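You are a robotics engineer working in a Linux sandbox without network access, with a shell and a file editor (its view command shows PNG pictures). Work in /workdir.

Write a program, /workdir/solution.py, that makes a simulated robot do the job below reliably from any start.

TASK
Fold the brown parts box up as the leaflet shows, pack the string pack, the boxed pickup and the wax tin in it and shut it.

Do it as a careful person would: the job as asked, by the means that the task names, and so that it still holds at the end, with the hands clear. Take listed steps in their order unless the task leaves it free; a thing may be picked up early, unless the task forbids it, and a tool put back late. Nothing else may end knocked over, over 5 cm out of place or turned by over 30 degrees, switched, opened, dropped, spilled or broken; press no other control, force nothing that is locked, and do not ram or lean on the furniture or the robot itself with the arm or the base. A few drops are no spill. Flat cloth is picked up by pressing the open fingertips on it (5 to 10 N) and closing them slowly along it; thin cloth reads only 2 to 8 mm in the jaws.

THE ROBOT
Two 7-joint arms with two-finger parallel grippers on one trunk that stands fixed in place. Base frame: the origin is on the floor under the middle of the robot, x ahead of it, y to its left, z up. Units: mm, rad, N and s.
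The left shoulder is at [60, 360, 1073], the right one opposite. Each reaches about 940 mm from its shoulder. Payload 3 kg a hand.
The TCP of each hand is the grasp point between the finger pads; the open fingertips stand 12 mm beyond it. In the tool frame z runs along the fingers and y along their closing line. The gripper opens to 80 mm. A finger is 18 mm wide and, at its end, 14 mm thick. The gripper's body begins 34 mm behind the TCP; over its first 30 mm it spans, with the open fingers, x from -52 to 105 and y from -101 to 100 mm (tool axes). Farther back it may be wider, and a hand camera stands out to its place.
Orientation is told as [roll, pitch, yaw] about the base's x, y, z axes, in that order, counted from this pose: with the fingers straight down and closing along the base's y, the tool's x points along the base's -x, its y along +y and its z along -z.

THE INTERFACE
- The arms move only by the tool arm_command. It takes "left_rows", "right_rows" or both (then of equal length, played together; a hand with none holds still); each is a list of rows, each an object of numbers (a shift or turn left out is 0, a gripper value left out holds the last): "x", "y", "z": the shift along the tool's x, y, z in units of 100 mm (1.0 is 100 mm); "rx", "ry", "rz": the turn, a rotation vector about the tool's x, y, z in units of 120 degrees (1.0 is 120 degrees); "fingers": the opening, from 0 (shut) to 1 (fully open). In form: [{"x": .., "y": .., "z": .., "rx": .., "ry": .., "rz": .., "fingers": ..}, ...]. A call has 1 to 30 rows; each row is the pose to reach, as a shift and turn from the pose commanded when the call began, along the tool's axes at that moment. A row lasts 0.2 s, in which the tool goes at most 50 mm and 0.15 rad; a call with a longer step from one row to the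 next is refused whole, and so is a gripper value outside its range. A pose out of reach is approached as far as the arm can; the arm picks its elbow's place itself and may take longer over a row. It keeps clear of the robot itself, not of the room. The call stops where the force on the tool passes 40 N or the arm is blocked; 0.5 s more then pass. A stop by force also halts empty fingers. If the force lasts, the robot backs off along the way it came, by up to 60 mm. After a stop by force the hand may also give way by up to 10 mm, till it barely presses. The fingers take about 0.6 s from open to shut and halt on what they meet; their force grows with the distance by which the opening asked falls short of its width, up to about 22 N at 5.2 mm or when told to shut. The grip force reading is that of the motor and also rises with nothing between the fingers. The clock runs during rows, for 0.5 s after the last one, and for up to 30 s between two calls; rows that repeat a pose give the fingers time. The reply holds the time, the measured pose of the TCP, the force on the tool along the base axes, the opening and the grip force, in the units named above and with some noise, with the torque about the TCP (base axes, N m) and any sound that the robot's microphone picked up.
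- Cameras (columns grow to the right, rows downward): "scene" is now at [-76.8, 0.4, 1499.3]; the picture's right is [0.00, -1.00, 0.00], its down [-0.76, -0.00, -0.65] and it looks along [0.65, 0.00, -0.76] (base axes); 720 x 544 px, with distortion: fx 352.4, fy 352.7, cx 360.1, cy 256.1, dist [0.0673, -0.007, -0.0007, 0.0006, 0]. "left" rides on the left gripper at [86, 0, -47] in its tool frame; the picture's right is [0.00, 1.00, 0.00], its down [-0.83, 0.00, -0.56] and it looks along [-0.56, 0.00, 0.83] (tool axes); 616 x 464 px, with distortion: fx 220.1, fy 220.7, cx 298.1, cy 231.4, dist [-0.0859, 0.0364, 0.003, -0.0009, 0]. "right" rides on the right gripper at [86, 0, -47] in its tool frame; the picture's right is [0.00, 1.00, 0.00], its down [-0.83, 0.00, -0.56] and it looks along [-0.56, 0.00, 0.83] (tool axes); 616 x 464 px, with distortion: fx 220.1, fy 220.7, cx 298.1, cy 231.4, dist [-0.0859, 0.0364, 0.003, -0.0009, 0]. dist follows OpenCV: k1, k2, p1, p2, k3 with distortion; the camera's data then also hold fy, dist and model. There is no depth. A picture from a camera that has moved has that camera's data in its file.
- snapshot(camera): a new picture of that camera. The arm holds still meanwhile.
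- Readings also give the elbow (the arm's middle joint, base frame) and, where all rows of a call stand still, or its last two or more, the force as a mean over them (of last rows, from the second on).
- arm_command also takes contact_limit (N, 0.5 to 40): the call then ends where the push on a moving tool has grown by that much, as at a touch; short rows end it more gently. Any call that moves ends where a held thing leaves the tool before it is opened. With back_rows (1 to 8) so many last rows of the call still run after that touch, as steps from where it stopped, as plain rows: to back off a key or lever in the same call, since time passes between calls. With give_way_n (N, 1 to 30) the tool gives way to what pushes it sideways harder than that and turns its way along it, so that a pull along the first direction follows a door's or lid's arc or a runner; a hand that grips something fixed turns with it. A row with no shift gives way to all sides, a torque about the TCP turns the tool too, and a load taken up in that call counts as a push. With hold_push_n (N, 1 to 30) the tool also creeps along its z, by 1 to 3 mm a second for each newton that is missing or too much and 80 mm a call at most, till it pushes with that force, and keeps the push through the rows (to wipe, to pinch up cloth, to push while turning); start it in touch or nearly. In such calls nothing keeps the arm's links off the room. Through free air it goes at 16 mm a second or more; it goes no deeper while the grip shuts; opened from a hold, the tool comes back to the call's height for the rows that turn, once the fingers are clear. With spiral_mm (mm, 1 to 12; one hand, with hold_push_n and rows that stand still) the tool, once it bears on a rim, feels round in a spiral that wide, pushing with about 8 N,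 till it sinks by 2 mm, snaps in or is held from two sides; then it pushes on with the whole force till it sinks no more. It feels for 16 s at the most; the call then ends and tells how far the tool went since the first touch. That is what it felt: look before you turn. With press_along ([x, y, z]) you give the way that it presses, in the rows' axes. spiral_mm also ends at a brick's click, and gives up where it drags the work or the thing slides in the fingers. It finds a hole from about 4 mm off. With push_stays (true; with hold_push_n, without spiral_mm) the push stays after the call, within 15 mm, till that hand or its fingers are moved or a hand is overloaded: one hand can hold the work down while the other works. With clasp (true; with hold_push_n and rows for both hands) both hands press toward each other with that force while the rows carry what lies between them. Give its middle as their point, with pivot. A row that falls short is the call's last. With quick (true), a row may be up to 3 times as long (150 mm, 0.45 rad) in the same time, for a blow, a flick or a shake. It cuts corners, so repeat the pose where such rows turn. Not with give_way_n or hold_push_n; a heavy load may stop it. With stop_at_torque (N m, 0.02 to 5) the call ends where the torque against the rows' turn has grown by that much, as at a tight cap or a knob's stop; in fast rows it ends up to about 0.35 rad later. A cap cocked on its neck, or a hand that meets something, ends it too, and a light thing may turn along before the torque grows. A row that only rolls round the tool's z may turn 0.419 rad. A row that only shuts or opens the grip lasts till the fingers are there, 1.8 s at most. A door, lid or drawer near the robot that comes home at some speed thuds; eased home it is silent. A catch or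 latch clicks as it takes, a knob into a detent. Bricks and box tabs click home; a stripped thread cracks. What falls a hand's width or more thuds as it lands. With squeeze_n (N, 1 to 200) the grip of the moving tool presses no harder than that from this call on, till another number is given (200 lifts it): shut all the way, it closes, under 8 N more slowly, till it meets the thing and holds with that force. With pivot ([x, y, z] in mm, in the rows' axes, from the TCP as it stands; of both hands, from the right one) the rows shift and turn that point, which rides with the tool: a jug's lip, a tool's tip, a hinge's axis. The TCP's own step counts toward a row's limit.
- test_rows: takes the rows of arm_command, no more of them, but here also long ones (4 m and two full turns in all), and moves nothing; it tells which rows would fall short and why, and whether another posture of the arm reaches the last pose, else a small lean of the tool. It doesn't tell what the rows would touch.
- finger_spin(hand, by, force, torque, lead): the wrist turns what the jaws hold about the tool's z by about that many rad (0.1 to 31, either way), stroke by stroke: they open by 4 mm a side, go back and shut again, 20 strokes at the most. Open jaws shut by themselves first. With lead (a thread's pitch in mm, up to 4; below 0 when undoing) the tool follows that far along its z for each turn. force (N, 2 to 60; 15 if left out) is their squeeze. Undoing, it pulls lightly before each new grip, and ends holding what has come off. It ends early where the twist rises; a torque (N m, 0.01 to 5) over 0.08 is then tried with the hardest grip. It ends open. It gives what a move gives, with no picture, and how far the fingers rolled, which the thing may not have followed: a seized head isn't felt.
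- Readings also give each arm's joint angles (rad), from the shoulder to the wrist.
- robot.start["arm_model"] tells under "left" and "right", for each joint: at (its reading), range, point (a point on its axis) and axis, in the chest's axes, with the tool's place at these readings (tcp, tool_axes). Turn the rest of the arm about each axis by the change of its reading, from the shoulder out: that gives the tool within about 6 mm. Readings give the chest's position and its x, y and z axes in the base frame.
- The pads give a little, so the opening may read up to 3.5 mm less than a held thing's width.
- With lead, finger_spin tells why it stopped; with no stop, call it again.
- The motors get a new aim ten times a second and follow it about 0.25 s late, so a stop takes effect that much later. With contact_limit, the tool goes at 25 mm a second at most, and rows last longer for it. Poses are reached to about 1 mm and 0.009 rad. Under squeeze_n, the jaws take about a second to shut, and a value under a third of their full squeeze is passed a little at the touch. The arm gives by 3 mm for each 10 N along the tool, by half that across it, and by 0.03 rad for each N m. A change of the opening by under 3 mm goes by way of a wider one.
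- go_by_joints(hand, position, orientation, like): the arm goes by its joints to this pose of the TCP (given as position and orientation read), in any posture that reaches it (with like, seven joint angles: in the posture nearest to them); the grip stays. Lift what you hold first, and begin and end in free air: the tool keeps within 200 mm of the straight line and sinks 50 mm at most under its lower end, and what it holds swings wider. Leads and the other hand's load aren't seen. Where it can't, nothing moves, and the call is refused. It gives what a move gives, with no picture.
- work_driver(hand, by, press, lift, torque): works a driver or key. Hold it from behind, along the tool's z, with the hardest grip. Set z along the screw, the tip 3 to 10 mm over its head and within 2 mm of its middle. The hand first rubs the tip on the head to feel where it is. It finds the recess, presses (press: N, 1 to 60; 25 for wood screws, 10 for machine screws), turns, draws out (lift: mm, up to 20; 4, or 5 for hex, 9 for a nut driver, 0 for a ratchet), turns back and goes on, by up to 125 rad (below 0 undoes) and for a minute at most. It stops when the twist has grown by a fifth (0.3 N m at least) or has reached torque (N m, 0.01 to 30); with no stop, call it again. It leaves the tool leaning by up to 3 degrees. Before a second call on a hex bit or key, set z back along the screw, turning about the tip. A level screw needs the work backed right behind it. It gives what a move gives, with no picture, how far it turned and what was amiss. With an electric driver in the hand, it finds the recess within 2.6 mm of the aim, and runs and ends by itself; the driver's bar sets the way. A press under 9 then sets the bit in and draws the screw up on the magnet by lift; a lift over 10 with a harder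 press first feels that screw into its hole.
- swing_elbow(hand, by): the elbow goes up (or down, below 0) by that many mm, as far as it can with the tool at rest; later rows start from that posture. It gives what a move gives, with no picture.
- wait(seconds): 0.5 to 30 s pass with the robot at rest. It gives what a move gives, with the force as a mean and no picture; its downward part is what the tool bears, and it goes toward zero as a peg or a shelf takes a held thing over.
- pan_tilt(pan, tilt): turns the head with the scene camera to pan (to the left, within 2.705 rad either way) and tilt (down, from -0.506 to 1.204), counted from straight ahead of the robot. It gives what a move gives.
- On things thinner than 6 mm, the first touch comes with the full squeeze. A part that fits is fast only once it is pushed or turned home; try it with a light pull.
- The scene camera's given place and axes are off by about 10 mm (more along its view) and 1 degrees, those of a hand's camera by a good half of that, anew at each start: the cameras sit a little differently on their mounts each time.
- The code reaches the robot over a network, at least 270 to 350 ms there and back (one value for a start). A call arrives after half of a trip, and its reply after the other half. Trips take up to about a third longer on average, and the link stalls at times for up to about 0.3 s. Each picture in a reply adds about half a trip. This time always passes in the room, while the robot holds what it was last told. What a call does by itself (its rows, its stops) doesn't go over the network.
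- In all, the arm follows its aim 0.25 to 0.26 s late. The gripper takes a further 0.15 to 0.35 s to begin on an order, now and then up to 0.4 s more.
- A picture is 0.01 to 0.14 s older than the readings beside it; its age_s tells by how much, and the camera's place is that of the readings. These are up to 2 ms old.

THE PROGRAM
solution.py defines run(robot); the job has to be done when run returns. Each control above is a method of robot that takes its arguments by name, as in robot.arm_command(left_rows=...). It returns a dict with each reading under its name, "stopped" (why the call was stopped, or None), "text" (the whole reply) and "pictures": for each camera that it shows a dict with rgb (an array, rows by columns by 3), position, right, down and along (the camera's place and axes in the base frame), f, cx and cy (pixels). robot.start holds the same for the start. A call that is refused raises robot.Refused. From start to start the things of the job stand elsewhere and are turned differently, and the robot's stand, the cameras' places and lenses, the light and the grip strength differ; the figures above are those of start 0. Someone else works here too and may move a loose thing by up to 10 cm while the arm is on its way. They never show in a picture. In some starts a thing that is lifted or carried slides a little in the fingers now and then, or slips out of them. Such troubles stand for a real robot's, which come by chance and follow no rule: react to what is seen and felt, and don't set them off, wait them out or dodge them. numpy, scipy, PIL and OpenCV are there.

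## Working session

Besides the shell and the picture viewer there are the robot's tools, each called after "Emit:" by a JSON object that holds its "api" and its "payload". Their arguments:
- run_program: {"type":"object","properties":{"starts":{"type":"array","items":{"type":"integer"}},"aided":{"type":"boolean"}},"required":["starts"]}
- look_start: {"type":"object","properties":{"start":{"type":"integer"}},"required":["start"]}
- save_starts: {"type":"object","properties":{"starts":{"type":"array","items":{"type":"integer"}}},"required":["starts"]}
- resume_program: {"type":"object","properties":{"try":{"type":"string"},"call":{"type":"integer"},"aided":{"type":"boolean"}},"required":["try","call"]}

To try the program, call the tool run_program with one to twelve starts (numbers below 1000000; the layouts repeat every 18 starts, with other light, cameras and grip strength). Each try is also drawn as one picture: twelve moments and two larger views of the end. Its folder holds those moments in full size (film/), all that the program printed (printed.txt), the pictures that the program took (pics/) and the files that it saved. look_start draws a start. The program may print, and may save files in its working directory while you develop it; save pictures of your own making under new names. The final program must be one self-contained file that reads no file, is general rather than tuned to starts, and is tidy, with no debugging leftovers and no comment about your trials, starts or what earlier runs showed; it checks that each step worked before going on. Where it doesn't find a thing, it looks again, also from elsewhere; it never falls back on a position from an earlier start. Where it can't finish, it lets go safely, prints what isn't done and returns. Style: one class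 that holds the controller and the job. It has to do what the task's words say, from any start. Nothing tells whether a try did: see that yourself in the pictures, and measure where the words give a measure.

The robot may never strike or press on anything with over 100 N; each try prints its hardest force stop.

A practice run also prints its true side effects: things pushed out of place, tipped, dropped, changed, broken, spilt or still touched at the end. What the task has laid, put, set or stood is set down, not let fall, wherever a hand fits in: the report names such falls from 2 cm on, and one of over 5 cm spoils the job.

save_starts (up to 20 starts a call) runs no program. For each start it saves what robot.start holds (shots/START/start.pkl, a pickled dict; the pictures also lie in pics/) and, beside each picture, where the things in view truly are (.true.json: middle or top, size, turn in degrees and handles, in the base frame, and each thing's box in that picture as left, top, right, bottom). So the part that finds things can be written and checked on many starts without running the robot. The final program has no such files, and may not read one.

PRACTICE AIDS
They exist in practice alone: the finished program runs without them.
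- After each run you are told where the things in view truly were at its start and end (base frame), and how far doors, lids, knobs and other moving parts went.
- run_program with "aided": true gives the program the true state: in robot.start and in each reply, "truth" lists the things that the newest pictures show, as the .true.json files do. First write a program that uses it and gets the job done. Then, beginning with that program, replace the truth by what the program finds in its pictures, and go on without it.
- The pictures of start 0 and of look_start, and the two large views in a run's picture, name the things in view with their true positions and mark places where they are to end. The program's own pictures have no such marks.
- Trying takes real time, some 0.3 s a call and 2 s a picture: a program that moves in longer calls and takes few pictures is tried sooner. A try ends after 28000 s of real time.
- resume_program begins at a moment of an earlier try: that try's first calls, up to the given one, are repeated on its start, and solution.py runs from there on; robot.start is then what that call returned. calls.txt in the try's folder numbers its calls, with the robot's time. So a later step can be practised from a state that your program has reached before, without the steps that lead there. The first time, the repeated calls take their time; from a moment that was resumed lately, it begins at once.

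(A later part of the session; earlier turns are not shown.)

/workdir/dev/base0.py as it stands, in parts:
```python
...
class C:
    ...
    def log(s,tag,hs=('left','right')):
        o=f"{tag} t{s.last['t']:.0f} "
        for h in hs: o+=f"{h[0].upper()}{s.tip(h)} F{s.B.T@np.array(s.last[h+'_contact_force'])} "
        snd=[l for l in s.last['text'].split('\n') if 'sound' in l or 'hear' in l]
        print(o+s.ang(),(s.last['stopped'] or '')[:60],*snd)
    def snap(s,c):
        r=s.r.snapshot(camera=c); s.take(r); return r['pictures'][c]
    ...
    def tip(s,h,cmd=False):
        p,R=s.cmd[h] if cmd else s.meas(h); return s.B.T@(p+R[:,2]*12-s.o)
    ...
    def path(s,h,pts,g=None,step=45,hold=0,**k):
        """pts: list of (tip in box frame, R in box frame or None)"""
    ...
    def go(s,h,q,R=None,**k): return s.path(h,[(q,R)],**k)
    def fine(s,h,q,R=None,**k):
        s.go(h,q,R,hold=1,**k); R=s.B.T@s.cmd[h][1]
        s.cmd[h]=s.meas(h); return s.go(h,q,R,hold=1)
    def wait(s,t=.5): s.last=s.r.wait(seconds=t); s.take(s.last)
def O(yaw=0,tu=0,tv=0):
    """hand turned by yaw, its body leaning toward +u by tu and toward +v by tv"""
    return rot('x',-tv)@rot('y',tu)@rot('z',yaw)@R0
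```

Emit:
{"api": "run_program", "payload": {"starts": [3], "aided": true}}

```text
start 3: the program ran to its end; ended at 89 s after 39 calls; force stops 0; side effects: order is still touched; picture: runs/003_start3/film.png
truly, at the start (base frame, mm): brown parts box middle [488.0, -1.0, 741.0], turned -3.0 degrees; string pack middle [741.0, 136.0, 748.0], turned 98.0 degrees; brown parts box inside top [488.0, 1.0, 743.0], turned -3.0 degrees; boxed pickup middle [748.0, 3.0, 750.0], turned 65.0 degrees; wax tin middle [707.0, -123.0, 749.0], turned -172.0 degrees; brown parts box right lid wing middle [592.0, 185.0, 741.0], turned to 0.0 degrees (shut 90.0, open 0.0); brown parts box lid flap middle [500.0, 273.0, 741.0], turned to 0.0 degrees (shut 90.0, open 0.0); brown parts box lid middle [496.0, 186.0, 741.0], turned to -0.0 degrees (shut 90.0, open 0.0); brown parts box right back ear middle [598.0, 90.0, 741.0], turned to 0.0 degrees (shut 90.0, open 0.0); brown parts box inner wall middle [481.0, -152.0, 741.0], turned to 0.0 degrees (shut 90.0, open 0.0); brown parts box wall top middle [482.0, -125.0, 741.0], turned to -0.0 degrees (shut 90.0, open 0.0); brown parts box back wall middle [492.0, 95.0, 741.0], turned to -0.0 degrees (shut 90.0, open 0.0); brown parts box front wall middle [483.0, -97.0, 741.0], turned to -0.0 degrees (shut 90.0, open 0.0); brown parts box right front ear middle [589.0, -103.0, 741.0], turned to -0.0 degrees (shut 90.0, open 0.0); brown parts box left lid wing middle [401.0, 194.0, 741.0], turned to 0.0 degrees (shut 90.0, open 0.0); pin block middle [768.0, 465.0, 749.0], turned -90.0 degrees
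truly, at the end (base frame, mm): brown parts box middle [490.0, -4.0, 741.0], turned -2.0 degrees; string pack middle [741.0, 136.0, 748.0], turned 98.0 degrees; brown parts box inside top [490.0, -2.0, 743.0], turned -2.0 degrees; boxed pickup middle [748.0, 3.0, 750.0], turned 65.0 degrees; wax tin middle [707.0, -123.0, 749.0], turned -172.0 degrees; brown parts box left side middle [384.0, 0.0, 742.0], turned to 1.1 degrees (shut 90.0, open 0.0); brown parts box right back ear middle [599.0, 88.0, 742.0], turned to 0.2 degrees (shut 90.0, open 0.0); brown parts box back wall middle [493.0, 92.0, 741.0], turned to 0.2 degrees (shut 90.0, open 0.0); brown parts box left front ear middle [380.0, -97.0, 742.0], turned to -0.0 degrees (shut 90.0, open 0.0); brown parts box right side middle [596.0, -8.0, 742.0], turned to 0.2 degrees (shut 90.0, open 0.0); brown parts box left back ear middle [388.0, 96.0, 742.0], turned to 0.0 degrees (shut 90.0, open 0.0); brown parts box right lid wing middle [592.0, 183.0, 742.0], turned to 0.0 degrees (shut 90.0, open 0.0); brown parts box lid middle [497.0, 183.0, 742.0], turned to -0.1 degrees (shut 90.0, open 0.0); brown parts box front wall middle [486.0, -100.0, 742.0], turned to -0.0 degrees (shut 90.0, open 0.0); brown parts box right front ear middle [592.0, -105.0, 742.0], turned to -0.0 degrees (shut 90.0, open 0.0); brown parts box wall top middle [485.0, -128.0, 742.0], turned to -0.0 degrees (shut 90.0, open 0.0)
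truly, parts that move: brown parts box right lid wing turns from 90 (shut) to 0 (open) degrees: 0 at the start, 0 to 0 on the way, 0 at the end; brown parts box lid flap turns from 90 (shut) to 0 (open) degrees: 0 at the start, 0 to 0 on the way, 0 at the end; brown parts box lid turns from 90 (shut) to 0 (open) degrees: -0 at the start, -0.1 to -0 on the way, -0.1 at the end; brown parts box right back ear turns from 90 (shut) to 0 (open) degrees: 0 at the start, 0 to 0.2 on the way, 0.2 at the end; brown parts box inner wall turns from 90 (shut) to 0 (open) degrees: 0 at the start, 0 to 0 on the way, -0 at the end; brown parts box wall top turns from 90 (shut) to 0 (open) degrees: -0 at the start, -0 to -0 on the way, -0 at the end; brown parts box back wall turns from 90 (shut) to 0 (open) degrees: -0 at the start, -0 to 0.2 on the way, 0.2 at the end; brown parts box front wall turns from 90 (shut) to 0 (open) degrees: -0 at the start, -0 to -0 on the way, -0 at the end
 10.1] F[ 0.6 -0.4 -0.4] box[ 2.1 -1.9  1. ] y-2 t0 Ls=1 
a15 t35 L[57.3 52.3  6. ] F[-0.4  2.2 16.2] R[-135.2  -39.8   13.7] F[0.7 0.5 0.4] box[ 2.1 -1.9  1. ] y-2 t0 Ls=1 
a20 t36 L[57.4 52.3  6. ] F[-0.3  2.7 15.8] R[-133.7  -40.5   16.3] F[-0.1 -0.3  0.2] box[ 2.1 -1.9  1. ] y-2 t0 Ls=1 
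['brown parts box', 'string pack', 'brown parts box inside', 'boxed pickup', 'wax tin', 'Ls', 'RBe', 'B', 'LFe', 'Rs', 'LBe', 'Rw', 'Lid', 'F', 'RFe', 'T']
a30 t39 L[57.4 52.3  6. ] F[-0.4  1.1 16. ] R[-131.7  -40.4   23.8] F[-0.5 -0.4  1. ] box[ 2.1 -1.9  1. ] y-2 t0 Ls=1 
a40 t41 L[57.4 52.3  6. ] F[ 0.   1.2 16.1] R[-125.1  -39.5   29.3] F[-0.1  0.5  0. ] box[ 2.1 -1.9  1. ] y-2 t0 Ls=1 
a50 t42 L[57.4 52.3  6. ] F[ 0.1  1.2 16.2] R[-118.4  -39.6   34.3] F[0.  1.2 0.1] box[ 2.1 -1.9  1. ] y-2 t0 Ls=1 
['brown parts box', 'string pack', 'brown parts box inside', 'boxed pickup', 'wax tin', 'Ls', 'RBe', 'B', 'LFe', 'Rs', 'Rw', 'LBe', 'Lid', 'F', 'T', 'RFe']
a60 t45 L[57.4 52.3  6. ] F[-0.5  1.6 15.4] R[-111.6  -39.4   36.9] F[0.1 0.6 0.4] box[ 2.1 -1.9  1. ] y-2 t0 Ls=1 
a70 t47 L[57.4 52.3  6. ] F[-0.   2.3 15.5] R[-104.7  -40.    39.1] F[-0.4  0.2  0.4] box[ 2.1 -1.9  1. ] y-2 t0 Ls=1 
u-100 t49 L[57.4 52.3  6. ] F[-0.5  1.1 16.1] R[-100.3  -39.4   30.4] F[ 0.7 -0.5  0.4] box[ 2.1 -1.9  1. ] y-2 t0 Ls=1 
back t51 L[57.4 52.2  6. ] F[-0.5  1.1 14.7] R[-135.5  -38.8   22.5] F[ 0.   1.4 -0.4] box[ 2.2 -2.9  1. ] y-2 t0 Ls=1 
u-92 t54 L[57.4 52.2  6. ] F[ 0.3  0.5 15.9] R[-91.7 -40.9  30.4] F[-0.5 -0.1 -0.1] box[ 2.2 -2.9  1. ] y-2 t0 Ls=1 
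back t56 L[57.4 52.2  6. ] F[ 0.8  1.4 16.2] R[-133.6  -41.5   21. ] F[ 0.8 -0.8  0.2] box[ 2.2 -2.9  1. ] y-2 t0 Ls=1 
u-82 t60 L[57.4 52.2  6. ] F[-1.2  1.2 15.8] R[-82.  -39.5  30.4] F[ 0.6  0.2 -0.7] box[ 2.2 -2.9  1. ] y-2 t0 Ls=1 
back t62 L[57.4 52.2  6. ] F[-0.2  1.1 16.3] R[-135.1  -40.5   22. ] F[ 0.1  0.1 -0.9] box[ 2.2 -2.9  1. ] y-2 t0 Ls=1 
u-72 t66 L[57.4 52.1  6. ] F[-0.8  1.7 16. ] R[-72.2 -39.8  30.4] F[-0.3 -0.4 -0.5] box[ 2.2 -2.9  1. ] y-2 t0 Ls=1 
back t69 L[57.4 52.1  6. ] F[-0.1  2.3 15.6] R[-134.8  -40.    23.2] F[-0.2 -0.  -0.1] box[ 2.2 -2.9  1. ] y-2 t0 Ls=1 
u-62 t73 L[57.4 52.1  6. ] F[-0.8  0.9 16.6] R[-62.  -40.4  29.9] F[-0.2 -0.3 -0.1] box[ 2.2 -2.9  1. ] y-2 t0 Ls=1 
back t76 L[57.4 52.1  6. ] F[ 0.1  1.4 16. ] R[-134.4  -40.1   22.3] F[-0.9  1.  -0.1] box[ 2.2 -2.9  1. ] y-2 t0 Ls=1 
w t89 L[57.3 52.2  5.9] F[-0.7  1.4 16. ] R[-134.4  -40.2   22.2] F[-0.3 -0.8 -0.3] box[ 2.2 -2.9  1. ] y-2 t0 Ls=1
```

```bash
cd /workdir; cat $(ls -d runs/* | tail -1)/printed.txt | head -c 2600
```

```text
<class 'list'> 16
['brown parts box', 'string pack', 'brown parts box inside', 'boxed pickup', 'wax tin', 'LFe', 'B', 'I', 'Ls', 'LBe', 'Rs', 'RBe', 'T', 'Lid', 'F', 'Lw']
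touch t13 L[55.7 54.5  6.2] F[-0.3  0.6 -0.6] R[-151.9 -201.1  200.5] F[-0.6  0.1  0.5] box[0. 0. 1.] y-3 t0  stopped in row 6 (left hand): the force on the tool changed 
hold t15 L[56.4 52.9  5.7] F[-2.   5.2 14.9] R[-152.2 -201.1  200.6] F[ 0.4 -0.6 -1. ] box[ 1.1 -0.9  1. ] y-3 t0  
gles: [0.314, -0.569, 0.291, 2.943, 0.22, 0.766, 0.45]
right_elbow: [-44.4, -369.4, 1381.2]
left joints allow a turn about the tool's z of: [3.142, -4.014]
chest position: [-0.3, 0.2, 1072.9]
chest axes: [[1.0, 0.0, 0.0003], [0.0, 1.0, -0.0001], [-0.0003, 0.0001, 1.0]]
head pan, tilt: [0.093, 0.873]
above t20 L[56.6 52.7  5.7] F[-2.4  3.3 14.8] R[-145.3  -39.7   10.1] F[ 0.3 -0.7  0.5] box[ 1.1 -0.9  1. ] y-3 t0  
table t23 L[56.7 52.6  5.7] F[-1.7  3.4 13.6] R[-145.1  -40.5    0.3] F[-0.8 -0.5  0.3] box[ 1.1 -0.9  1. ] y-3 t0  stopped in row 12 (right hand): the force on the tool change
up t25 L[56.7 52.6  5.7] F[-2.   2.7 13.6] R[-145.9  -40.4    0.6] F[ 0.6  0.3 -0.6] box[ 1.1 -0.9  1. ] y-3 t0  
edge t28 L[57.3 52.6  6. ] F[-2.   1.3 15. ] R[-137.5  -40.     1.1] F[-0.4  0.2  0.2] box[ 1.1 -1.9  1. ] y-2 t0  stopped in row 13 (right hand): the force on the tool change
stopped in row 13 (right hand): the force on the tool changed by as much as was asked; the commanded pose now lies on the row's line, as far along as the tool got
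a3 t30 L[57.3 52.5  6. ] F[-0.7  2.2 13.6] R[-137.3  -39.9    3.4] F[-1.3 -0.2  0.9] box[ 2.1 -1.9  1. ] y-2 t0  
a6 t31 L[57.3 52.4  6. ] F[ 0.3  1.5 15.3] R[-136.4  -40.9    6.3] F[-0.5  0.5  0.9] box[ 2.1 -1.9  1. ] y-2 t0 Ls=1 
a10 t33 L[57.3 52.3  6. ] F[-0.1  1.4 15.8] R[-135.9  -40.8   10.1] F[ 0.6 -0.4 -0.4] box[ 2.1 -1.9  1. ] y-2 t0 Ls=1 
a15 t35 L[57.3 52.3  6. ] F[-0.4  2.2 16.2] R[-135.2  -39.8   13.7] F[0.7 0.5 0.4] box[ 2.1 -1.9  1. ] y-2 t0 Ls=1 
a20 t36 L[57.4 52.3  6. ] F[-0.3  2.7 15.8] R[-133.7  -40.5   16.3] F[-0.1 -0.3  0.2] box[ 2.1 -1.9  1. ] y-2 t0 Ls=1 
['brown parts box', 'string pack', 'brown parts box inside', 'boxed pickup', 'wax tin', 'Ls', 'RBe', 'B', 'LFe', 'Rs', 'LBe', 'Rw', 'Lid', 'F', 'RFe', 'T']
a30 t39 L[57.4 52.3  6. ] F[-0.4  1.1 16. ] R[-131.7  -40.4   23.8] F[-0.5 -0.4  1. ] box[ 2.1 -1.9  1. ] y-2 t0 Ls=1 
a40 t41 L[57.4 52.3  6. ] F[ 0.   1.2 16.1] R[-125.1  -39.5   29.3] F[-0.1  0.5  0. ] box[ 2.1 -1.9  1. ] y-2 t0 Ls=1 
a50 t42 L[57.4 52.3  6. ] F[ 0.1  1.2 16.2] R[-118.4  -39.6   34.3] F[0.  1.2 0.1] box[ 2.1 -1.9  1. ] y-2 t0 Ls=
```

```bash
cd /workdir; cat runs/003_start3/calls.txt | head -16 | tr '\n' ';'; cat dev/base0.py > solution.py; cat >> solution.py <<'E'
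def run(robot):
    c=C(robot); R=('right',)
    c.go('right',[-150,-200,200],O(0),g=0)
    c.go('left',[0,50,230],O(0,-25),g=0); c.snap('left')
    c.fine('left',[55,55,15],O(0,0,0))
    c.go('left',[55,55,-5],contact_limit=4,step=2); c.log('touch')
    r=c.go('left',c.tip('left',1),hold=6,hold_push_n=20,push_stays=True); c.log('hold')
    c.go('right',[-150,-40,60],O(0))
    c.fine('right',[-146,-40,10],O(0)); c.log('above')
    c.go('right',[-146,-40,-5],contact_limit=2,step=1); c.log('table',R)
    z=c.tip('right')[2]+.1
    r=c.go('right',[-132,-40,z],contact_limit=3,step=1); c.log('edge',R)
    c.go('right',c.tip('right',1),hold=4,hold_push_n=5,press_along=[1,0,0]); c.log('push',R)
    for a in range(8):
        c.go('right',c.tip('right',1)+[0,0,4],step=1.5,hold_push_n=5 if a<4 else 2.5,press_along=[1,0,0]); c.log(f'a{a}',R)
        if a in(3,): c.snap('right')
    for u in (-110,-100,-92,-82,-72,-62):
        c.go('right',[u,-40,28],step=5,hold=2); c.log(f'u{u}',R)
        c.go('right',[-128,-40,15],step=10,hold=2); c.log(f'back',R)
    c.snap('right'); c.snap('left');c.snap('scene')
    c.wait(10); c.log('w')
E
```

```text
1 1.9 s arm_command;2 4.7 s arm_command;3 5.1 s snapshot;4 9.5 s arm_command;5 10.8 s arm_command;6 12.8 s arm_command;7 15.1 s arm_command;8 17.0 s arm_command;9 18.5 s arm_command;10 19.9 s arm_command;11 23.3 s arm_command;12 24.8 s arm_command;13 28.2 s arm_command;14 29.7 s arm_command;15 31.2 s arm_command;16 32.9 s arm_command;
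```

Emit:
{"api": "run_program", "payload": {"starts": [3], "aided": true}}

```text
start 3: the program ran to its end; ended at 82 s after 38 calls; force stops 0; side effects: order is still touched; picture: runs/004_start3/film.png
truly, at the start (base frame, mm): brown parts box middle [488.0, -1.0, 741.0], turned -3.0 degrees; string pack middle [741.0, 136.0, 748.0], turned 98.0 degrees; brown parts box inside top [488.0, 1.0, 743.0], turned -3.0 degrees; boxed pickup middle [748.0, 3.0, 750.0], turned 65.0 degrees; wax tin middle [707.0, -123.0, 749.0], turned -172.0 degrees; brown parts box right lid wing middle [592.0, 185.0, 741.0], turned to 0.0 degrees (shut 90.0, open 0.0); brown parts box lid flap middle [500.0, 273.0, 741.0], turned to 0.0 degrees (shut 90.0, open 0.0); brown parts box lid middle [496.0, 186.0, 741.0], turned to -0.0 degrees (shut 90.0, open 0.0); brown parts box right back ear middle [598.0, 90.0, 741.0], turned to 0.0 degrees (shut 90.0, open 0.0); brown parts box inner wall middle [481.0, -152.0, 741.0], turned to 0.0 degrees (shut 90.0, open 0.0); brown parts box wall top middle [482.0, -125.0, 741.0], turned to -0.0 degrees (shut 90.0, open 0.0); brown parts box back wall middle [492.0, 95.0, 741.0], turned to -0.0 degrees (shut 90.0, open 0.0); brown parts box front wall middle [483.0, -97.0, 741.0], turned to -0.0 degrees (shut 90.0, open 0.0); brown parts box right front ear middle [589.0, -103.0, 741.0], turned to -0.0 degrees (shut 90.0, open 0.0); brown parts box left lid wing middle [401.0, 194.0, 741.0], turned to 0.0 degrees (shut 90.0, open 0.0); pin block middle [768.0, 465.0, 749.0], turned -90.0 degrees
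truly, at the end (base frame, mm): brown parts box middle [490.0, -3.0, 741.0], turned -2.0 degrees; string pack middle [741.0, 136.0, 748.0], turned 98.0 degrees; brown parts box inside top [490.0, -1.0, 743.0], turned -2.0 degrees; boxed pickup middle [748.0, 3.0, 750.0], turned 65.0 degrees; wax tin middle [707.0, -123.0, 749.0], turned -172.0 degrees; brown parts box left side middle [384.0, 2.0, 742.0], turned to 0.3 degrees (shut 90.0, open 0.0); brown parts box right back ear middle [600.0, 89.0, 742.0], turned to 0.2 degrees (shut 90.0, open 0.0); brown parts box back wall middle [494.0, 94.0, 741.0], turned to 0.2 degrees (shut 90.0, open 0.0); brown parts box right side middle [596.0, -7.0, 742.0], turned to 0.2 degrees (shut 90.0, open 0.0); brown parts box left front ear middle [381.0, -96.0, 742.0], turned to -0.0 degrees (shut 90.0, open 0.0); brown parts box left back ear middle [388.0, 97.0, 742.0], turned to 0.1 degrees (shut 90.0, open 0.0); brown parts box right lid wing middle [593.0, 184.0, 742.0], turned to 0.0 degrees (shut 90.0, open 0.0); brown parts box lid middle [498.0, 185.0, 742.0], turned to -0.1 degrees (shut 90.0, open 0.0); brown parts box right front ear middle [592.0, -104.0, 742.0], turned to -0.0 degrees (shut 90.0, open 0.0); brown parts box front wall middle [486.0, -99.0, 742.0], turned to -0.0 degrees (shut 90.0, open 0.0); brown parts box wall top middle [485.0, -127.0, 742.0], turned to -0.0 degrees (shut 90.0, open 0.0)
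truly, parts that move: brown parts box right lid wing turns from 90 (shut) to 0 (open) degrees: 0 at the start, 0 to 0 on the way, 0 at the end; brown parts box lid flap turns from 90 (shut) to 0 (open) degrees: 0 at the start, 0 to 0 on the way, 0 at the end; brown parts box lid turns from 90 (shut) to 0 (open) degrees: -0 at the start, -0.1 to -0 on the way, -0.1 at the end; brown parts box right back ear turns from 90 (shut) to 0 (open) degrees: 0 at the start, 0 to 0.2 on the way, 0.2 at the end; brown parts box inner wall turns from 90 (shut) to 0 (open) degrees: 0 at the start, 0 to 0 on the way, -0 at the end; brown parts box wall top turns from 90 (shut) to 0 (open) degrees: -0 at the start, -0 to -0 on the way, -0 at the end; brown parts box back wall turns from 90 (shut) to 0 (open) degrees: -0 at the start, -0 to 0.2 on the way, 0.2 at the end; brown parts box front wall turns from 90 (shut) to 0 (open) degrees: -0 at the start, -0 to -0 on the way, -0 at the end
touch t11 L[54.8 56.5  3.3] F[-0.2 -0.3  0. ] R[-151.1 -200.3  200.5] F[-0.2 -0.9  0.3] box[0. 0. 1.] y-3 t0  stopped in row 9 (left hand): the force on the tool changed 
hold t14 L[55.4 56.3  2.9] F[-5.   3.  20.2] R[-151.5 -200.4  200.7] F[-0.1  0.1  0.7] box[1.  0.1 1. ] y-3 t0  
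above t19 L[55.7 56.1  2.9] F[-3.9  1.9 19.9] R[-145.4  -39.6   10.8] F[ 0.6 -0.1 -0.2] box[1.  0.1 1. ] y-3 t0  
table t22 R[-145.3  -39.7    0.5] F[ 0.4 -0.5 -0.5] box[1.  0.1 1. ] y-3 t0  stopped in row 13 (right hand): the force on the tool change
edge t24 R[-142.2  -39.4    0.6] F[-0.2 -0.7  0.6] box[1.  0.1 1. ] y-3 t0  stopped in row 5 (right hand): the force on the tool changed
push t26 R[-137.8  -39.4    0.3] F[-4.9  0.4  2.3] box[ 1.1 -0.9  1. ] y-3 t0  
a0 t28 R[-137.3  -39.8    2.8] F[-3.6 -1.1  0.3] box[ 2.  -0.9  1. ] y-2 t0 Ls=3 
a1 t29 R[-136.3  -40.1    6.6] F[-2.5  0.4 -1.4] box[ 2.  -0.9  1. ] y-2 t0 Ls=5 
a2 t31 R[-133.9  -39.8   11.8] F[ 0.2  0.  -0.5] box[ 2.  -0.9  1. ] y-2 t0  
a3 t32 R[-128.2  -39.7   15.8] F[-0.4 -1.3  0. ] box[ 2.  -0.9  1. ] y-2 t0  
a4 t34 R[-126.   -39.4   19.6] F[ 1.1 -0.2 -1.3] box[ 2.  -0.9  1. ] y-2 t0  
a5 t36 R[-123.2  -39.3   23.9] F[0.6 0.6 0.2] box[ 2.  -0.9  1. ] y-2 t0  
a6 t37 R[-121.4  -39.4   28.2] F[-0.1 -0.   0.4] box[ 2.  -0.9  1. ] y-2 t0  
a7 t39 R[-118.1  -40.2   31.9] F[ 0.2 -0.2  0.6] box[ 2.  -0.9  1. ] y-2 t0  
u-110 t40 R[-110.4  -39.9   27.6] F[ 0.4 -0.3  0.3] box[ 2.  -0.9  1. ] y-2 t0  
back t42 R[-128.3  -39.9   15.4] F[-0.9 -0.1  0.3] box[ 2.  -0.9  1. ] y-2 t0  
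u-100 t45 R[-100.1  -39.7   28.5] F[0.2 0.1 0. ] box[ 2.  -0.9  1. ] y-2 t0  
back t47 R[-129.1  -39.5   15.8] F[-0.3  0.2 -0.2] box[ 2.  -0.9  1. ] y-2 t0  
u-92 t50 R[-93.2 -40.2  27.7] F[-0.4  0.4  0.4] box[ 2.  -0.9  1. ] y-2 t0  
back t52 R[-128.8  -37.4   14.9] F[-0.7 -1.2 -0.3] box[ 2.  -0.9  1. ] y-2 t0  
u-82 t55 R[-87.  -39.2  27. ] F[ 0.1  0.7 -0.4] box[ 2.  -0.9  1. ] y-2 t0  
back t57 R[-133.3  -40.4   14.8] F[ 0.2  0.5 -0.4] box[ 2.  -0.9  1. ] y-2 t0  
u-72 t60 R[-84.2 -39.1  25.3] F[ 0.3 -0.7  0. ] box[ 2.  -0.9  1. ] y-2 t0  
back t63 R[-139.2  -38.6   12.1] F[-0.3  0.1  0.1] box[ 2.  -0.9  1. ] y-2 t0  
u-62 t66 R[-81.7 -39.3  23.3] F[-0.3 -0.4  0.7] box[ 2.  -0.9  1. ] y-2 t0  
back t69 R[-148.   -37.9   10.8] F[-0.6  0.5  0. ] box[ 2.  -0.9  1. ] y-2 t0  
w t82 L[57.1 55.3  3. ] F[-1.4  0.7 20.2] R[-147.9  -37.9   10.8] F[-0.3 -0.1 -0.2] box[ 2.1 -1.9  1. ] y-2 t0
```

```bash
cd /workdir; python3 - <<'E'
s=open('dev/base0.py').read()
s=s.replace("""        snd=[l for l in s.last['text'].split('\\n') if 'sound' in l or 'hear' in l]""","""        snd=[l[:150] for l in s.last['text'].split('\\n') if not l.startswith(('t:','left_','right_','chest','head','left joints','right joints','stopped in'))]""")
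s=s.replace("(s.last['stopped'] or '')[:60]","(s.last['stopped'] or '')[11:70].replace('the force on the tool','F')")
open('dev/base0.py','w').write(s)
E
cat dev/base0.py > solution.py; cat >> solution.py <<'E'
def run(robot):
    c=C(robot); R=('right',)
    c.go('right',[-150,-200,200],O(0),g=0)
    c.go('left',[0,50,230],O(0,-25),g=0); c.snap('left')
    c.fine('left',[60,50,15],O(0,25,0))
    c.go('left',[60,50,-5],contact_limit=4,step=2); c.log('touch')
    r=c.go('left',c.tip('left',1),hold=6,hold_push_n=25,push_stays=True,press_along=[0,0,-1]); c.log('hold')
    c.go('right',[-150,-20,60],O(0))
    c.fine('right',[-143,-20,10],O(0)); c.log('above')
    c.go('right',[-143,-20,-5],contact_limit=2,step=1); c.log('table',R)
    c.go('right',c.tip('right',1)+[0,0,.2],hold=9,hold_push_n=12,press_along=[1,0,0]); c.log('push',R)
    q=c.tip('right',1); print(q)
    pts=[(q+[49.5*(1-np.cos(rad(a)))-3*a/60,0,49.5*np.sin(rad(a))],None) for a in range(3,52,3)]
    c.path('right',pts); c.log('arc',R)
    c.go('right',c.tip('right',1)+[1,0,-15],step=3,hold=4); c.log('down',R)
    c.snap('right');c.snap('left')
    for u in (-110,-100,-92,-82,-72,-62):
        c.go('right',[u,-20,28],step=5); c.wait(2); c.log(f'u{u}',R)
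        c.go('right',[-132,-20,12],step=10,hold=2); c.log(f'back',R)
    c.snap('right'); c.snap('left');c.snap('scene')
    c.wait(10); c.log('w')
    c.go('right',[-132,-240,100])
    c.go('left',[60,150,250])
    for tu,tv in [(0,0),(10,0),(20,0),(30,0),(40,0),(50,0),(-10,0),(-20,0),(0,10),(0,20),(0,-10),(0,-20)]:
        c.go('right',[-50,-240,25],O(0,tu,tv)); c.go('right',[-50,-240,-3],contact_limit=2,step=1.5); print(tu,tv,c.tip('right'))
        c.go('right',[-50,-240,25])
E
```

```text
(no output)
```

Emit:
{"api": "run_program", "payload": {"starts": [3], "aided": true}}

```text
start 3: the program ran to its end; ended at 179 s after 76 calls; force stops 0; side effects: none; picture: runs/005_start3/film.png
truly, at the start (base frame, mm): brown parts box middle [488.0, -1.0, 741.0], turned -3.0 degrees; string pack middle [741.0, 136.0, 748.0], turned 98.0 degrees; brown parts box inside top [488.0, 1.0, 743.0], turned -3.0 degrees; boxed pickup middle [748.0, 3.0, 750.0], turned 65.0 degrees; wax tin middle [707.0, -123.0, 749.0], turned -172.0 degrees; brown parts box right lid wing middle [592.0, 185.0, 741.0], turned to 0.0 degrees (shut 90.0, open 0.0); brown parts box lid flap middle [500.0, 273.0, 741.0], turned to 0.0 degrees (shut 90.0, open 0.0); brown parts box lid middle [496.0, 186.0, 741.0], turned to -0.0 degrees (shut 90.0, open 0.0); brown parts box right back ear middle [598.0, 90.0, 741.0], turned to 0.0 degrees (shut 90.0, open 0.0); brown parts box inner wall middle [481.0, -152.0, 741.0], turned to 0.0 degrees (shut 90.0, open 0.0); brown parts box wall top middle [482.0, -125.0, 741.0], turned to -0.0 degrees (shut 90.0, open 0.0); brown parts box back wall middle [492.0, 95.0, 741.0], turned to -0.0 degrees (shut 90.0, open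 0.0); brown parts box front wall middle [483.0, -97.0, 741.0], turned to -0.0 degrees (shut 90.0, open 0.0); brown parts box right front ear middle [589.0, -103.0, 741.0], turned to -0.0 degrees (shut 90.0, open 0.0); brown parts box left lid wing middle [401.0, 194.0, 741.0], turned to 0.0 degrees (shut 90.0, open 0.0); pin block middle [768.0, 465.0, 749.0], turned -90.0 degrees
truly, at the end (base frame, mm): brown parts box middle [491.0, -2.0, 742.0], turned -2.0 degrees; string pack middle [741.0, 136.0, 748.0], turned 98.0 degrees; brown parts box inside top [491.0, -1.0, 743.0], turned -2.0 degrees; boxed pickup middle [748.0, 3.0, 750.0], turned 65.0 degrees; wax tin middle [707.0, -123.0, 749.0], turned -172.0 degrees; brown parts box inner wall middle [487.0, -154.0, 742.0], turned to -0.0 degrees (shut 90.0, open 0.0); brown parts box wall top middle [487.0, -126.0, 742.0], turned to -0.0 degrees (shut 90.0, open 0.0); brown parts box left front ear middle [382.0, -97.0, 743.0], turned to -0.0 degrees (shut 90.0, open 0.0); brown parts box front wall middle [488.0, -99.0, 742.0], turned to -0.0 degrees (shut 90.0, open 0.0); brown parts box right front ear middle [594.0, -103.0, 742.0], turned to -0.0 degrees (shut 90.0, open 0.0); brown parts box left side middle [385.0, 1.0, 743.0], turned to 4.5 degrees (shut 90.0, open 0.0); brown parts box right lid wing middle [592.0, 185.0, 742.0], turned to 0.0 degrees (shut 90.0, open 0.0); brown parts box right back ear middle [600.0, 90.0, 742.0], turned to 0.4 degrees (shut 90.0, open 0.0); brown parts box lid middle [497.0, 185.0, 742.0], turned to -0.1 degrees (shut 90.0, open 0.0); brown parts box back wall middle [494.0, 94.0, 742.0], turned to 0.1 degrees (shut 90.0, open 0.0); brown parts box lid flap middle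 [499.0, 271.0, 742.0], turned to -0.0 degrees (shut 90.0, open 0.0)
truly, parts that move: brown parts box right lid wing turns from 90 (shut) to 0 (open) degrees: 0 at the start, 0 to 0 on the way, 0 at the end; brown parts box lid flap turns from 90 (shut) to 0 (open) degrees: 0 at the start, 0 to 0 on the way, -0 at the end; brown parts box lid turns from 90 (shut) to 0 (open) degrees: -0 at the start, -0.3 to -0 on the way, -0.1 at the end; brown parts box right back ear turns from 90 (shut) to 0 (open) degrees: 0 at the start, 0 to 0.4 on the way, 0.4 at the end; brown parts box inner wall turns from 90 (shut) to 0 (open) degrees: 0 at the start, 0 to 0 on the way, -0 at the end; brown parts box wall top turns from 90 (shut) to 0 (open) degrees: -0 at the start, -0 to -0 on the way, -0 at the end; brown parts box back wall turns from 90 (shut) to 0 (open) degrees: -0 at the start, -0 to 0.3 on the way, 0.1 at the end; brown parts box front wall turns from 90 (shut) to 0 (open) degrees: -0 at the start, -0 to -0 on the way, -0 at the end
touch t10 L[61.1 51.3  6.9] F[-0.3 -0.1 -0.3] R[-151.8 -201.6  200.5] F[-0.6  1.8  0.2] box[0. 0. 1.] y-3 t0  row 7 (left hand): F changed by as much
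hold t13 L[61.5 51.   6.4] F[-6.3  6.2 24.9] R[-152.3 -201.5  200.7] F[ 0.4 -0.6 -1. ] box[0. 0. 1.] y-3 t0  
above t18 L[62.1 50.5  6.3] F[-6.1  4.3 25.1] R[-142.9  -20.8   10.8] F[-0.2  0.1  0.8] box[1.  0.1 1. ] y-3 t0  
table t21 R[-144.1  -20.     0.4] F[-0.   0.7  0.5] box[ 1.1 -0.9  1. ] y-3 t0  row 12 (right hand): F changed by as mu
push t24 R[-134.8  -21.8    0.5] F[-11.6  -4.7   3.2] box[ 4.  -0.8  1. ] y-2 t0  
[-133.   -21.1   -0.4]
arc t28 R[-114.8  -21.1   38.6] F[0.1 0.6 0.1] box[ 5.1 -1.7  1. ] y-2 t0 Ls=4 Rs=2 
down t31 R[-113.5  -20.5   24.3] F[0.1 0.5 0.7] box[ 5.1 -1.7  1. ] y-2 t0 Ls=4 Rs=2 
u-110 t36 R[-106.6  -19.7   29.5] F[-0.2  0.5  0.6] box[ 5.1 -1.7  1. ] y-2 t0 Ls=4 Rs=2 
back t38 R[-127.2  -19.1   13.2] F[-0.1 -1.3 -0.5] box[ 5.1 -1.7  1. ] y-2 t0 Ls=4 Rs=2 
u-100 t43 R[-97.8 -19.4  29.1] F[-0.5 -0.4  1. ] box[ 5.1 -1.7  1. ] y-2 t0 Ls=4 Rs=2 
back t45 R[-128.6  -18.1   12. ] F[-0.1  0.5  0. ] box[ 5.1 -1.7  1. ] y-2 t0 Ls=4 Rs=2 
u-92 t51 R[-89.2 -19.1  29.1] F[-0.1  0.3 -0.2] box[ 5.2 -2.7  1. ] y-2 t0 Ls=4 Rs=2 
back t53 R[-130.1  -19.7   13.3] F[0.4 1.  0.2] box[ 5.2 -2.7  1. ] y-2 t0 Ls=4 Rs=2 
u-82 t59 R[-79.3 -20.3  29.1] F[ 0.4 -0.6 -0.4] box[ 5.2 -2.7  1. ] y-2 t0 Ls=4 Rs=1 
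back t62 R[-129.5  -19.6   13.4] F[0.1 0.1 1.4] box[ 5.2 -2.7  1. ] y-2 t0 Ls=4 Rs=1 
u-72 t68 R[-69.2 -18.6  29.9] F[ 0.2 -0.1 -0.8] box[ 5.2 -2.7  1. ] y-2 t0 Ls=4 Rs=1 
back t71 R[-129.4  -19.5   13.8] F[-1.  0.  0.] box[ 5.2 -2.7  1. ] y-2 t0 Ls=4 Rs=1 
u-62 t78 R[-59.3 -19.9  29.4] F[0.2 0.4 0.1] box[ 5.2 -2.7  1. ] y-2 t0 Ls=4 Rs=1 
back t80 R[-129.4  -20.6   13.3] F[ 0.2 -0.3 -0.3] box[ 5.2 -2.7  1. ] y-2 t0 Ls=4 Rs=1 
w t93 L[65.6 49.3  6.4] F[ 1.1  1.7 25.3] R[-129.4  -20.6   13.3] F[-0.1  1.3 -0.1] box[ 5.2 -2.7  1. ] y-2 t0 Ls=4 Rs=1 
0 0 [ -48.6 -240.1    0.4]
10 0 [ -49.1 -240.6    1.8]
20 0 [ -50.  -239.2    3.2]
30 0 [ -49.9 -239.7    4.5]
40 0 [ -50.1 -240.6    6. ]
50 0 [ -49.9 -238.3    6.8]
-10 0 [ -49.6 -241.8    1.9]
-20 0 [ -50.4 -239.4    3.4]
0 10 [ -51.4 -240.6    2.7]
0 20 [ -49.4 -239.6    5.2]
0 -10 [ -50.1 -239.6    2.6]
0 -20 [ -50.  -240.2    4.7]
```

```bash
cd /workdir; cat dev/base0.py > solution.py; cat >> solution.py <<'E'
def run(robot):
    c=C(robot); R=('right',)
    c.go('right',[-150,-200,200],O(0),g=0)
    c.go('left',[0,50,230],O(0,-25),g=0); c.snap('left')
    c.fine('left',[60,20,15],O(0,25,0))
    c.go('left',[60,20,-5],contact_limit=4,step=2); c.log('touch')
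    r=c.go('left',c.tip('left',1),hold=6,hold_push_n=25,push_stays=True,press_along=[0,0,-1]); c.log('hold')
    c.go('right',[-150,20,60],O(0))
    c.fine('right',[-143,20,10],O(0))
    c.go('right',[-143,20,-5],contact_limit=2,step=1); c.log('table',R)
    c.go('right',c.tip('right',1)+[0,0,.2],hold=7,hold_push_n=9,press_along=[1,0,0]); c.log('push',R)
    A=[0,6,12,20,30,40,50]
    for a,b in zip(A,A[1:]):
        q=c.tip('right',1); m=rad(a+b)/2
        c.go('right',q+49.5*np.array([np.cos(rad(a))-np.cos(rad(b)),0,np.sin(rad(b))-np.sin(rad(a))]),step=2,hold_push_n=9,press_along=[np.cos(m),0,-np.sin(m)]); c.log(f'a{b}',R)
    c.snap('right');c.snap('left')
    c.go('right',c.tip('right',1)+[-25,0,5],step=3,hold=4); c.log('off',R)
    c.fine('right',[-143,20,3]); c.log('down',R)
    c.go('right',[-120,20,5],step=4)
    for u,z in ((-105,15),(-100,20),(-90,28),(-80,28),(-70,28),(-60,28),(-50,28)):
        c.go('right',[u,20,z],step=5); c.wait(3); c.log(f'u{u}',R)
        c.path('right',[([-90,20,z],None),([-130,20,3],None)],step=10,hold=2); c.log(f'back',R)
    c.snap('right'); c.snap('left');c.snap('scene')
    c.wait(10); c.log('w');c.wait(30); c.log('w');c.wait(30); c.log('w')
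E
```

```text
(no output)
```

Emit:
{"api": "run_program", "payload": {"starts": [3], "aided": true}}

```text
start 3: the program ran to its end; ended at 186 s after 51 calls; force stops 2, the hardest at 40 N; side effects: order is still touched; picture: runs/006_start3/film.png
truly, at the start (base frame, mm): brown parts box middle [488.0, -1.0, 741.0], turned -3.0 degrees; string pack middle [741.0, 136.0, 748.0], turned 98.0 degrees; brown parts box inside top [488.0, 1.0, 743.0], turned -3.0 degrees; boxed pickup middle [748.0, 3.0, 750.0], turned 65.0 degrees; wax tin middle [707.0, -123.0, 749.0], turned -172.0 degrees; brown parts box right lid wing middle [592.0, 185.0, 741.0], turned to 0.0 degrees (shut 90.0, open 0.0); brown parts box lid flap middle [500.0, 273.0, 741.0], turned to 0.0 degrees (shut 90.0, open 0.0); brown parts box lid middle [496.0, 186.0, 741.0], turned to -0.0 degrees (shut 90.0, open 0.0); brown parts box right back ear middle [598.0, 90.0, 741.0], turned to 0.0 degrees (shut 90.0, open 0.0); brown parts box inner wall middle [481.0, -152.0, 741.0], turned to 0.0 degrees (shut 90.0, open 0.0); brown parts box wall top middle [482.0, -125.0, 741.0], turned to -0.0 degrees (shut 90.0, open 0.0); brown parts box back wall middle [492.0, 95.0, 741.0], turned to -0.0 degrees (shut 90.0, open 0.0); brown parts box front wall middle [483.0, -97.0, 741.0], turned to -0.0 degrees (shut 90.0, open 0.0); brown parts box right front ear middle [589.0, -103.0, 741.0], turned to -0.0 degrees (shut 90.0, open 0.0); brown parts box left lid wing middle [401.0, 194.0, 741.0], turned to 0.0 degrees (shut 90.0, open 0.0); pin block middle [768.0, 465.0, 749.0], turned -90.0 degrees
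truly, at the end (base frame, mm): brown parts box middle [512.0, -5.0, 741.0], turned -3.0 degrees; string pack middle [741.0, 136.0, 748.0], turned 98.0 degrees; brown parts box inside top [512.0, -3.0, 743.0], turned -3.0 degrees; wax tin middle [707.0, -123.0, 749.0], turned -172.0 degrees; brown parts box right side middle [618.0, -10.0, 742.0], turned to 0.9 degrees (shut 90.0, open 0.0); brown parts box left side middle [406.0, 0.0, 742.0], turned to 0.3 degrees (shut 90.0, open 0.0); brown parts box right back ear middle [623.0, 85.0, 742.0], turned to 0.8 degrees (shut 90.0, open 0.0); brown parts box back wall middle [517.0, 91.0, 741.0], turned to 0.0 degrees (shut 90.0, open 0.0); brown parts box left back ear middle [411.0, 96.0, 742.0], turned to 0.1 degrees (shut 90.0, open 0.0); brown parts box front wall middle [507.0, -101.0, 742.0], turned to 0.1 degrees (shut 90.0, open 0.0); brown parts box right front ear middle [613.0, -108.0, 742.0], turned to 0.3 degrees (shut 90.0, open 0.0); brown parts box left front ear middle [401.0, -97.0, 742.0], turned to 0.0 degrees (shut 90.0, open 0.0); brown parts box wall top middle [506.0, -129.0, 742.0], turned to 0.1 degrees (shut 90.0, open 0.0); brown parts box right lid wing middle [617.0, 180.0, 742.0], turned to 0.0 degrees (shut 90.0, open 0.0); brown parts box lid middle [521.0, 182.0, 741.0], turned to -0.0 degrees (shut 90.0, open 0.0); brown parts box left lid wing middle [426.0, 190.0, 741.0], turned to -0.0 degrees (shut 90.0, open 0.0)
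truly, parts that move: brown parts box right lid wing turns from 90 (shut) to 0 (open) degrees: 0 at the start, 0 to 0 on the way, 0 at the end; brown parts box lid flap turns from 90 (shut) to 0 (open) degrees: 0 at the start, 0 to 0 on the way, 0 at the end; brown parts box lid turns from 90 (shut) to 0 (open) degrees: -0 at the start, -0 to -0 on the way, -0 at the end; brown parts box right back ear turns from 90 (shut) to 0 (open) degrees: 0 at the start, 0 to 0.9 on the way, 0.8 at the end; brown parts box inner wall turns from 90 (shut) to 0 (open) degrees: 0 at the start, 0 to 0 on the way, -0 at the end; brown parts box wall top turns from 90 (shut) to 0 (open) degrees: -0 at the start, -0 to 0.1 on the way, 0.1 at the end; brown parts box back wall turns from 90 (shut) to 0 (open) degrees: -0 at the start, -0 to 0.4 on the way, 0 at the end; brown parts box front wall turns from 90 (shut) to 0 (open) degrees: -0 at the start, -0 to 0.5 on the way, 0.1 at the end
 0.1  0. ] box[ 4.  -0.8  1. ] y-3 t0 Rs=1 
off t41 R[-114.8   21.4   24.9] F[-0.5  0.1  0.3] box[ 4.  -0.8  1. ] y-3 t0 Rs=1 
down t43 R[-143.3   19.5    2.7] F[ 0.  -0.2  0.5] box[ 4.  -0.8  1. ] y-3 t0 Rs=1 
u-105 t51 R[-119.3   20.    12.4] F[-26.4   0.2   2.3] box[18.  -0.1  1. ] y-3 t0 Ls=12 Rs=1 
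back t52 R[-107.1   19.8   13.5] F[-1.  -0.4 -0.3] box[24.1 -0.7  1. ] y-3 t0 Rs=1 RBe=1 row 3 (left hand): F passed its limit a stops so far: 1, the hardest at 40 N
u-100 t58 R[-100.6   19.8   18.7] F[1.  0.2 0.4] box[24.2 -2.7  1. ] y-3 t0 Rs=1 RBe=1  stops so far: 1, the hardest at 40 N
back t60 R[-131.7   21.5    3.4] F[-0.6  0.2 -0.4] box[24.2 -2.7  1. ] y-3 t0 Rs=1 RBe=1  stops so far: 1, the hardest at 40 N
u-90 t67 R[-91.3  20.   27.7] F[0.2 0.4 0.1] box[24.2 -2.7  1. ] y-3 t0 Rs=1 RBe=1  stops so far: 1, the hardest at 40 N
back t69 R[-130.9   20.5    3. ] F[-0.4 -0.5 -0.2] box[24.2 -2.7  1. ] y-3 t0 Rs=1 RBe=1  stops so far: 1, the hardest at 40 N
u-80 t76 R[-80.9  21.   27.8] F[-0.3 -0.2  0.6] box[24.2 -2.7  1. ] y-3 t0 Rs=1 RBe=1  stops so far: 1, the hardest at 40 N
back t79 R[-130.3   19.7    3.4] F[ 0.7 -0.4  1.1] box[24.2 -2.7  1. ] y-3 t0 Rs=1 RBe=1  stops so far: 1, the hardest at 40 N
u-70 t87 R[-70.4  19.2  28. ] F[-0.2  0.1  0.1] box[24.2 -2.7  1. ] y-3 t0 Rs=1 RBe=1  stops so far: 1, the hardest at 40 N
back t90 R[-131.6   19.6    3.5] F[ 0.7 -0.3 -0.3] box[24.2 -2.7  1. ] y-3 t0 Rs=1 RBe=1  stops so far: 1, the hardest at 40 N
u-60 t97 R[-68.4  19.6  25.4] F[-0.4  0.6  0.6] box[24.2 -2.7  1. ] y-3 t0 Rs=1 RBe=1  stops so far: 1, the hardest at 40 N
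back t100 R[-137.5   18.5    1.3] F[-0.7  1.   0.3] box[24.2 -2.7  1. ] y-3 t0 Rs=1 RBe=1  stops so far: 1, the hardest at 40 N
u-50 t108 R[-67.8  20.   22.3] F[-1.4  0.   0.2] box[24.2 -2.7  1. ] y-3 t0 Rs=1 RBe=1  stops so far: 1, the hardest at 40 N
back t111 R[-141.8   19.3    0.3] F[-0.2 -0.1  2.6] box[24.2 -2.7  1. ] y-3 t0 Rs=1 RBe=1 row 11 (right hand): F passed its limit stops so far: 2, the hardest at 40 N
w t124 L[72.6 21.2  6.7] F[-0.3  1.   0.4] R[-141.6   19.1    0.3] F[ 0.1 -0.6  0.4] box[24.2 -2.7  1. ] y-3 t0 Rs=1 RBe=1  stops so far: 2, the hardest at 40 N
w t155 L[72.7 21.2  6.7] F[-0.4  0.7  0.1] R[-141.6   19.1    0.3] F[ 0.6 -0.5  0.3] box[24.2 -2.7  1. ] y-3 t0 Rs=1 RBe=1  stops so far: 2, the hardest at 40 N
w t185 L[72.7 21.2  6.7] F[ 1.2 -0.1  0.3] R[-141.6   19.1    0.3] F[ 0.1  0.2 -0.4] box[24.2 -2.7  1. ] y-3 t0 Rs=1 RBe=1  stops so far: 2, the hardest at 40 N
```

```bash
cd /workdir; cat $(ls -d runs/* | tail -1)/printed.txt | head -n 11
```

```text
touch t11 L[60.4 21.6  6.9] F[-0.1  0.8 -0.3] R[-151.2 -200.4  201.2] F[-0.6  0.1  0.5] box[0. 0. 1.] y-3 t0  row 7 (left hand): F changed by as much
hold t14 L[60.9 20.8  6.3] F[-6.9  6.7 24.9] R[-151.7 -200.4  201.4] F[ 0.4 -0.6 -1. ] box[0. 0. 1.] y-3 t0  
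table t22 R[-143.4   20.5    0.6] F[-1.1  0.   0.2] box[ 1.1 -0.9  1. ] y-3 t0  row 11 (right hand): F changed by as mu
push t25 R[-136.7   20.7    0.6] F[-7.  -0.7  1. ] box[ 2.  -0.9  1. ] y-3 t0  
a6 t26 R[-135.9   20.7    4.7] F[-6.9  0.4 -0.5] box[ 3.  -0.8  1. ] y-3 t0 Ls=5 
a12 t28 R[-134.8   20.3    9.4] F[-7.2  1.3 -1.6] box[ 4.  -0.8  2. ] y-3 t0 Ls=9 
a20 t30 R[-133.4   20.    15.5] F[-8.9 -0.2 -0.5] box[ 4.  -0.8  2. ] y-3 t1 Ls=13 Rs=1 
a30 t32 R[-120.5   20.5   23.1] F[-0.7  0.7  1.4] box[ 4.  -0.8  1. ] y-3 t0 Rs=1 
a40 t34 R[-105.6   20.3   23.1] F[-0.6 -0.2  0.5] box[ 4.  -0.8  1. ] y-3 t0 Rs=1 
a50 t35 R[-90.2  20.1  19.6] F[-0.   0.1  0. ] box[ 4.  -0.8  1. ] y-3 t0 Rs=1 
off t41 R[-114.8   21.4   24.9] F[-0.5  0.1  0.3] box[ 4.  -0.8  1. ] y-3 t0 Rs=1 
```

```bash
cd /workdir; sed -i "s/'stopped in'))/'stopped in','stops so'))/" dev/base0.py; head -13 runs/006_start3/calls.txt | tr '\n' ';'; cat dev/base0.py > solution.py; cat >> solution.py <<'E'
def run(robot):
    c=C(robot); R=('right',)
    c.go('right',c.tip('right',1)+[0,0,.0],hold=8,hold_push_n=12,press_along=[1,0,0]); c.log('push')
    q=c.tip('right',1); print(q)
    pts=[(q+[49.5*(1-np.cos(rad(a)))-3*(1-np.cos(rad(a))),0,(49.5-3)*np.sin(rad(a))],None) for a in range(12,73,12)]
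    c.path('right',pts); c.log('arc')
    c.go('right',c.tip('right',1)+[-40,0,3],step=10,hold=4); c.log('off',R)
    c.fine('right',[-143,20,3]); c.log('down',R)
    c.snap('right');c.snap('left')
    if c.now['brown parts box left side']['now']<10: return
    c.go('right',[-130,20,5],step=4)
    for u,z in ((-105,15),(-100,20),(-90,28),(-80,28),(-70,28),(-60,28)):
        c.go('right',[u,20,z],step=5); c.wait(3); c.log(f'u{u}',R)
        c.path('right',[([-90,20,z],None),([-130,20,3],None)],step=10,hold=2); c.log(f'back',R)
    c.snap('right'); c.snap('left');c.snap('scene')
    c.wait(10); c.log('w');c.wait(30); c.log('w');c.wait(30); c.log('w')
E
```

```text
1 2.5 s arm_command;2 4.6 s arm_command;3 5.0 s snapshot;4 7.8 s arm_command;5 9.1 s arm_command;6 11.3 s arm_command;7 13.6 s arm_command;8 16.4 s arm_command;9 17.9 s arm_command;10 19.2 s arm_command;11 22.4 s arm_command;12 24.9 s arm_command;13 26.4 s arm_command;
```

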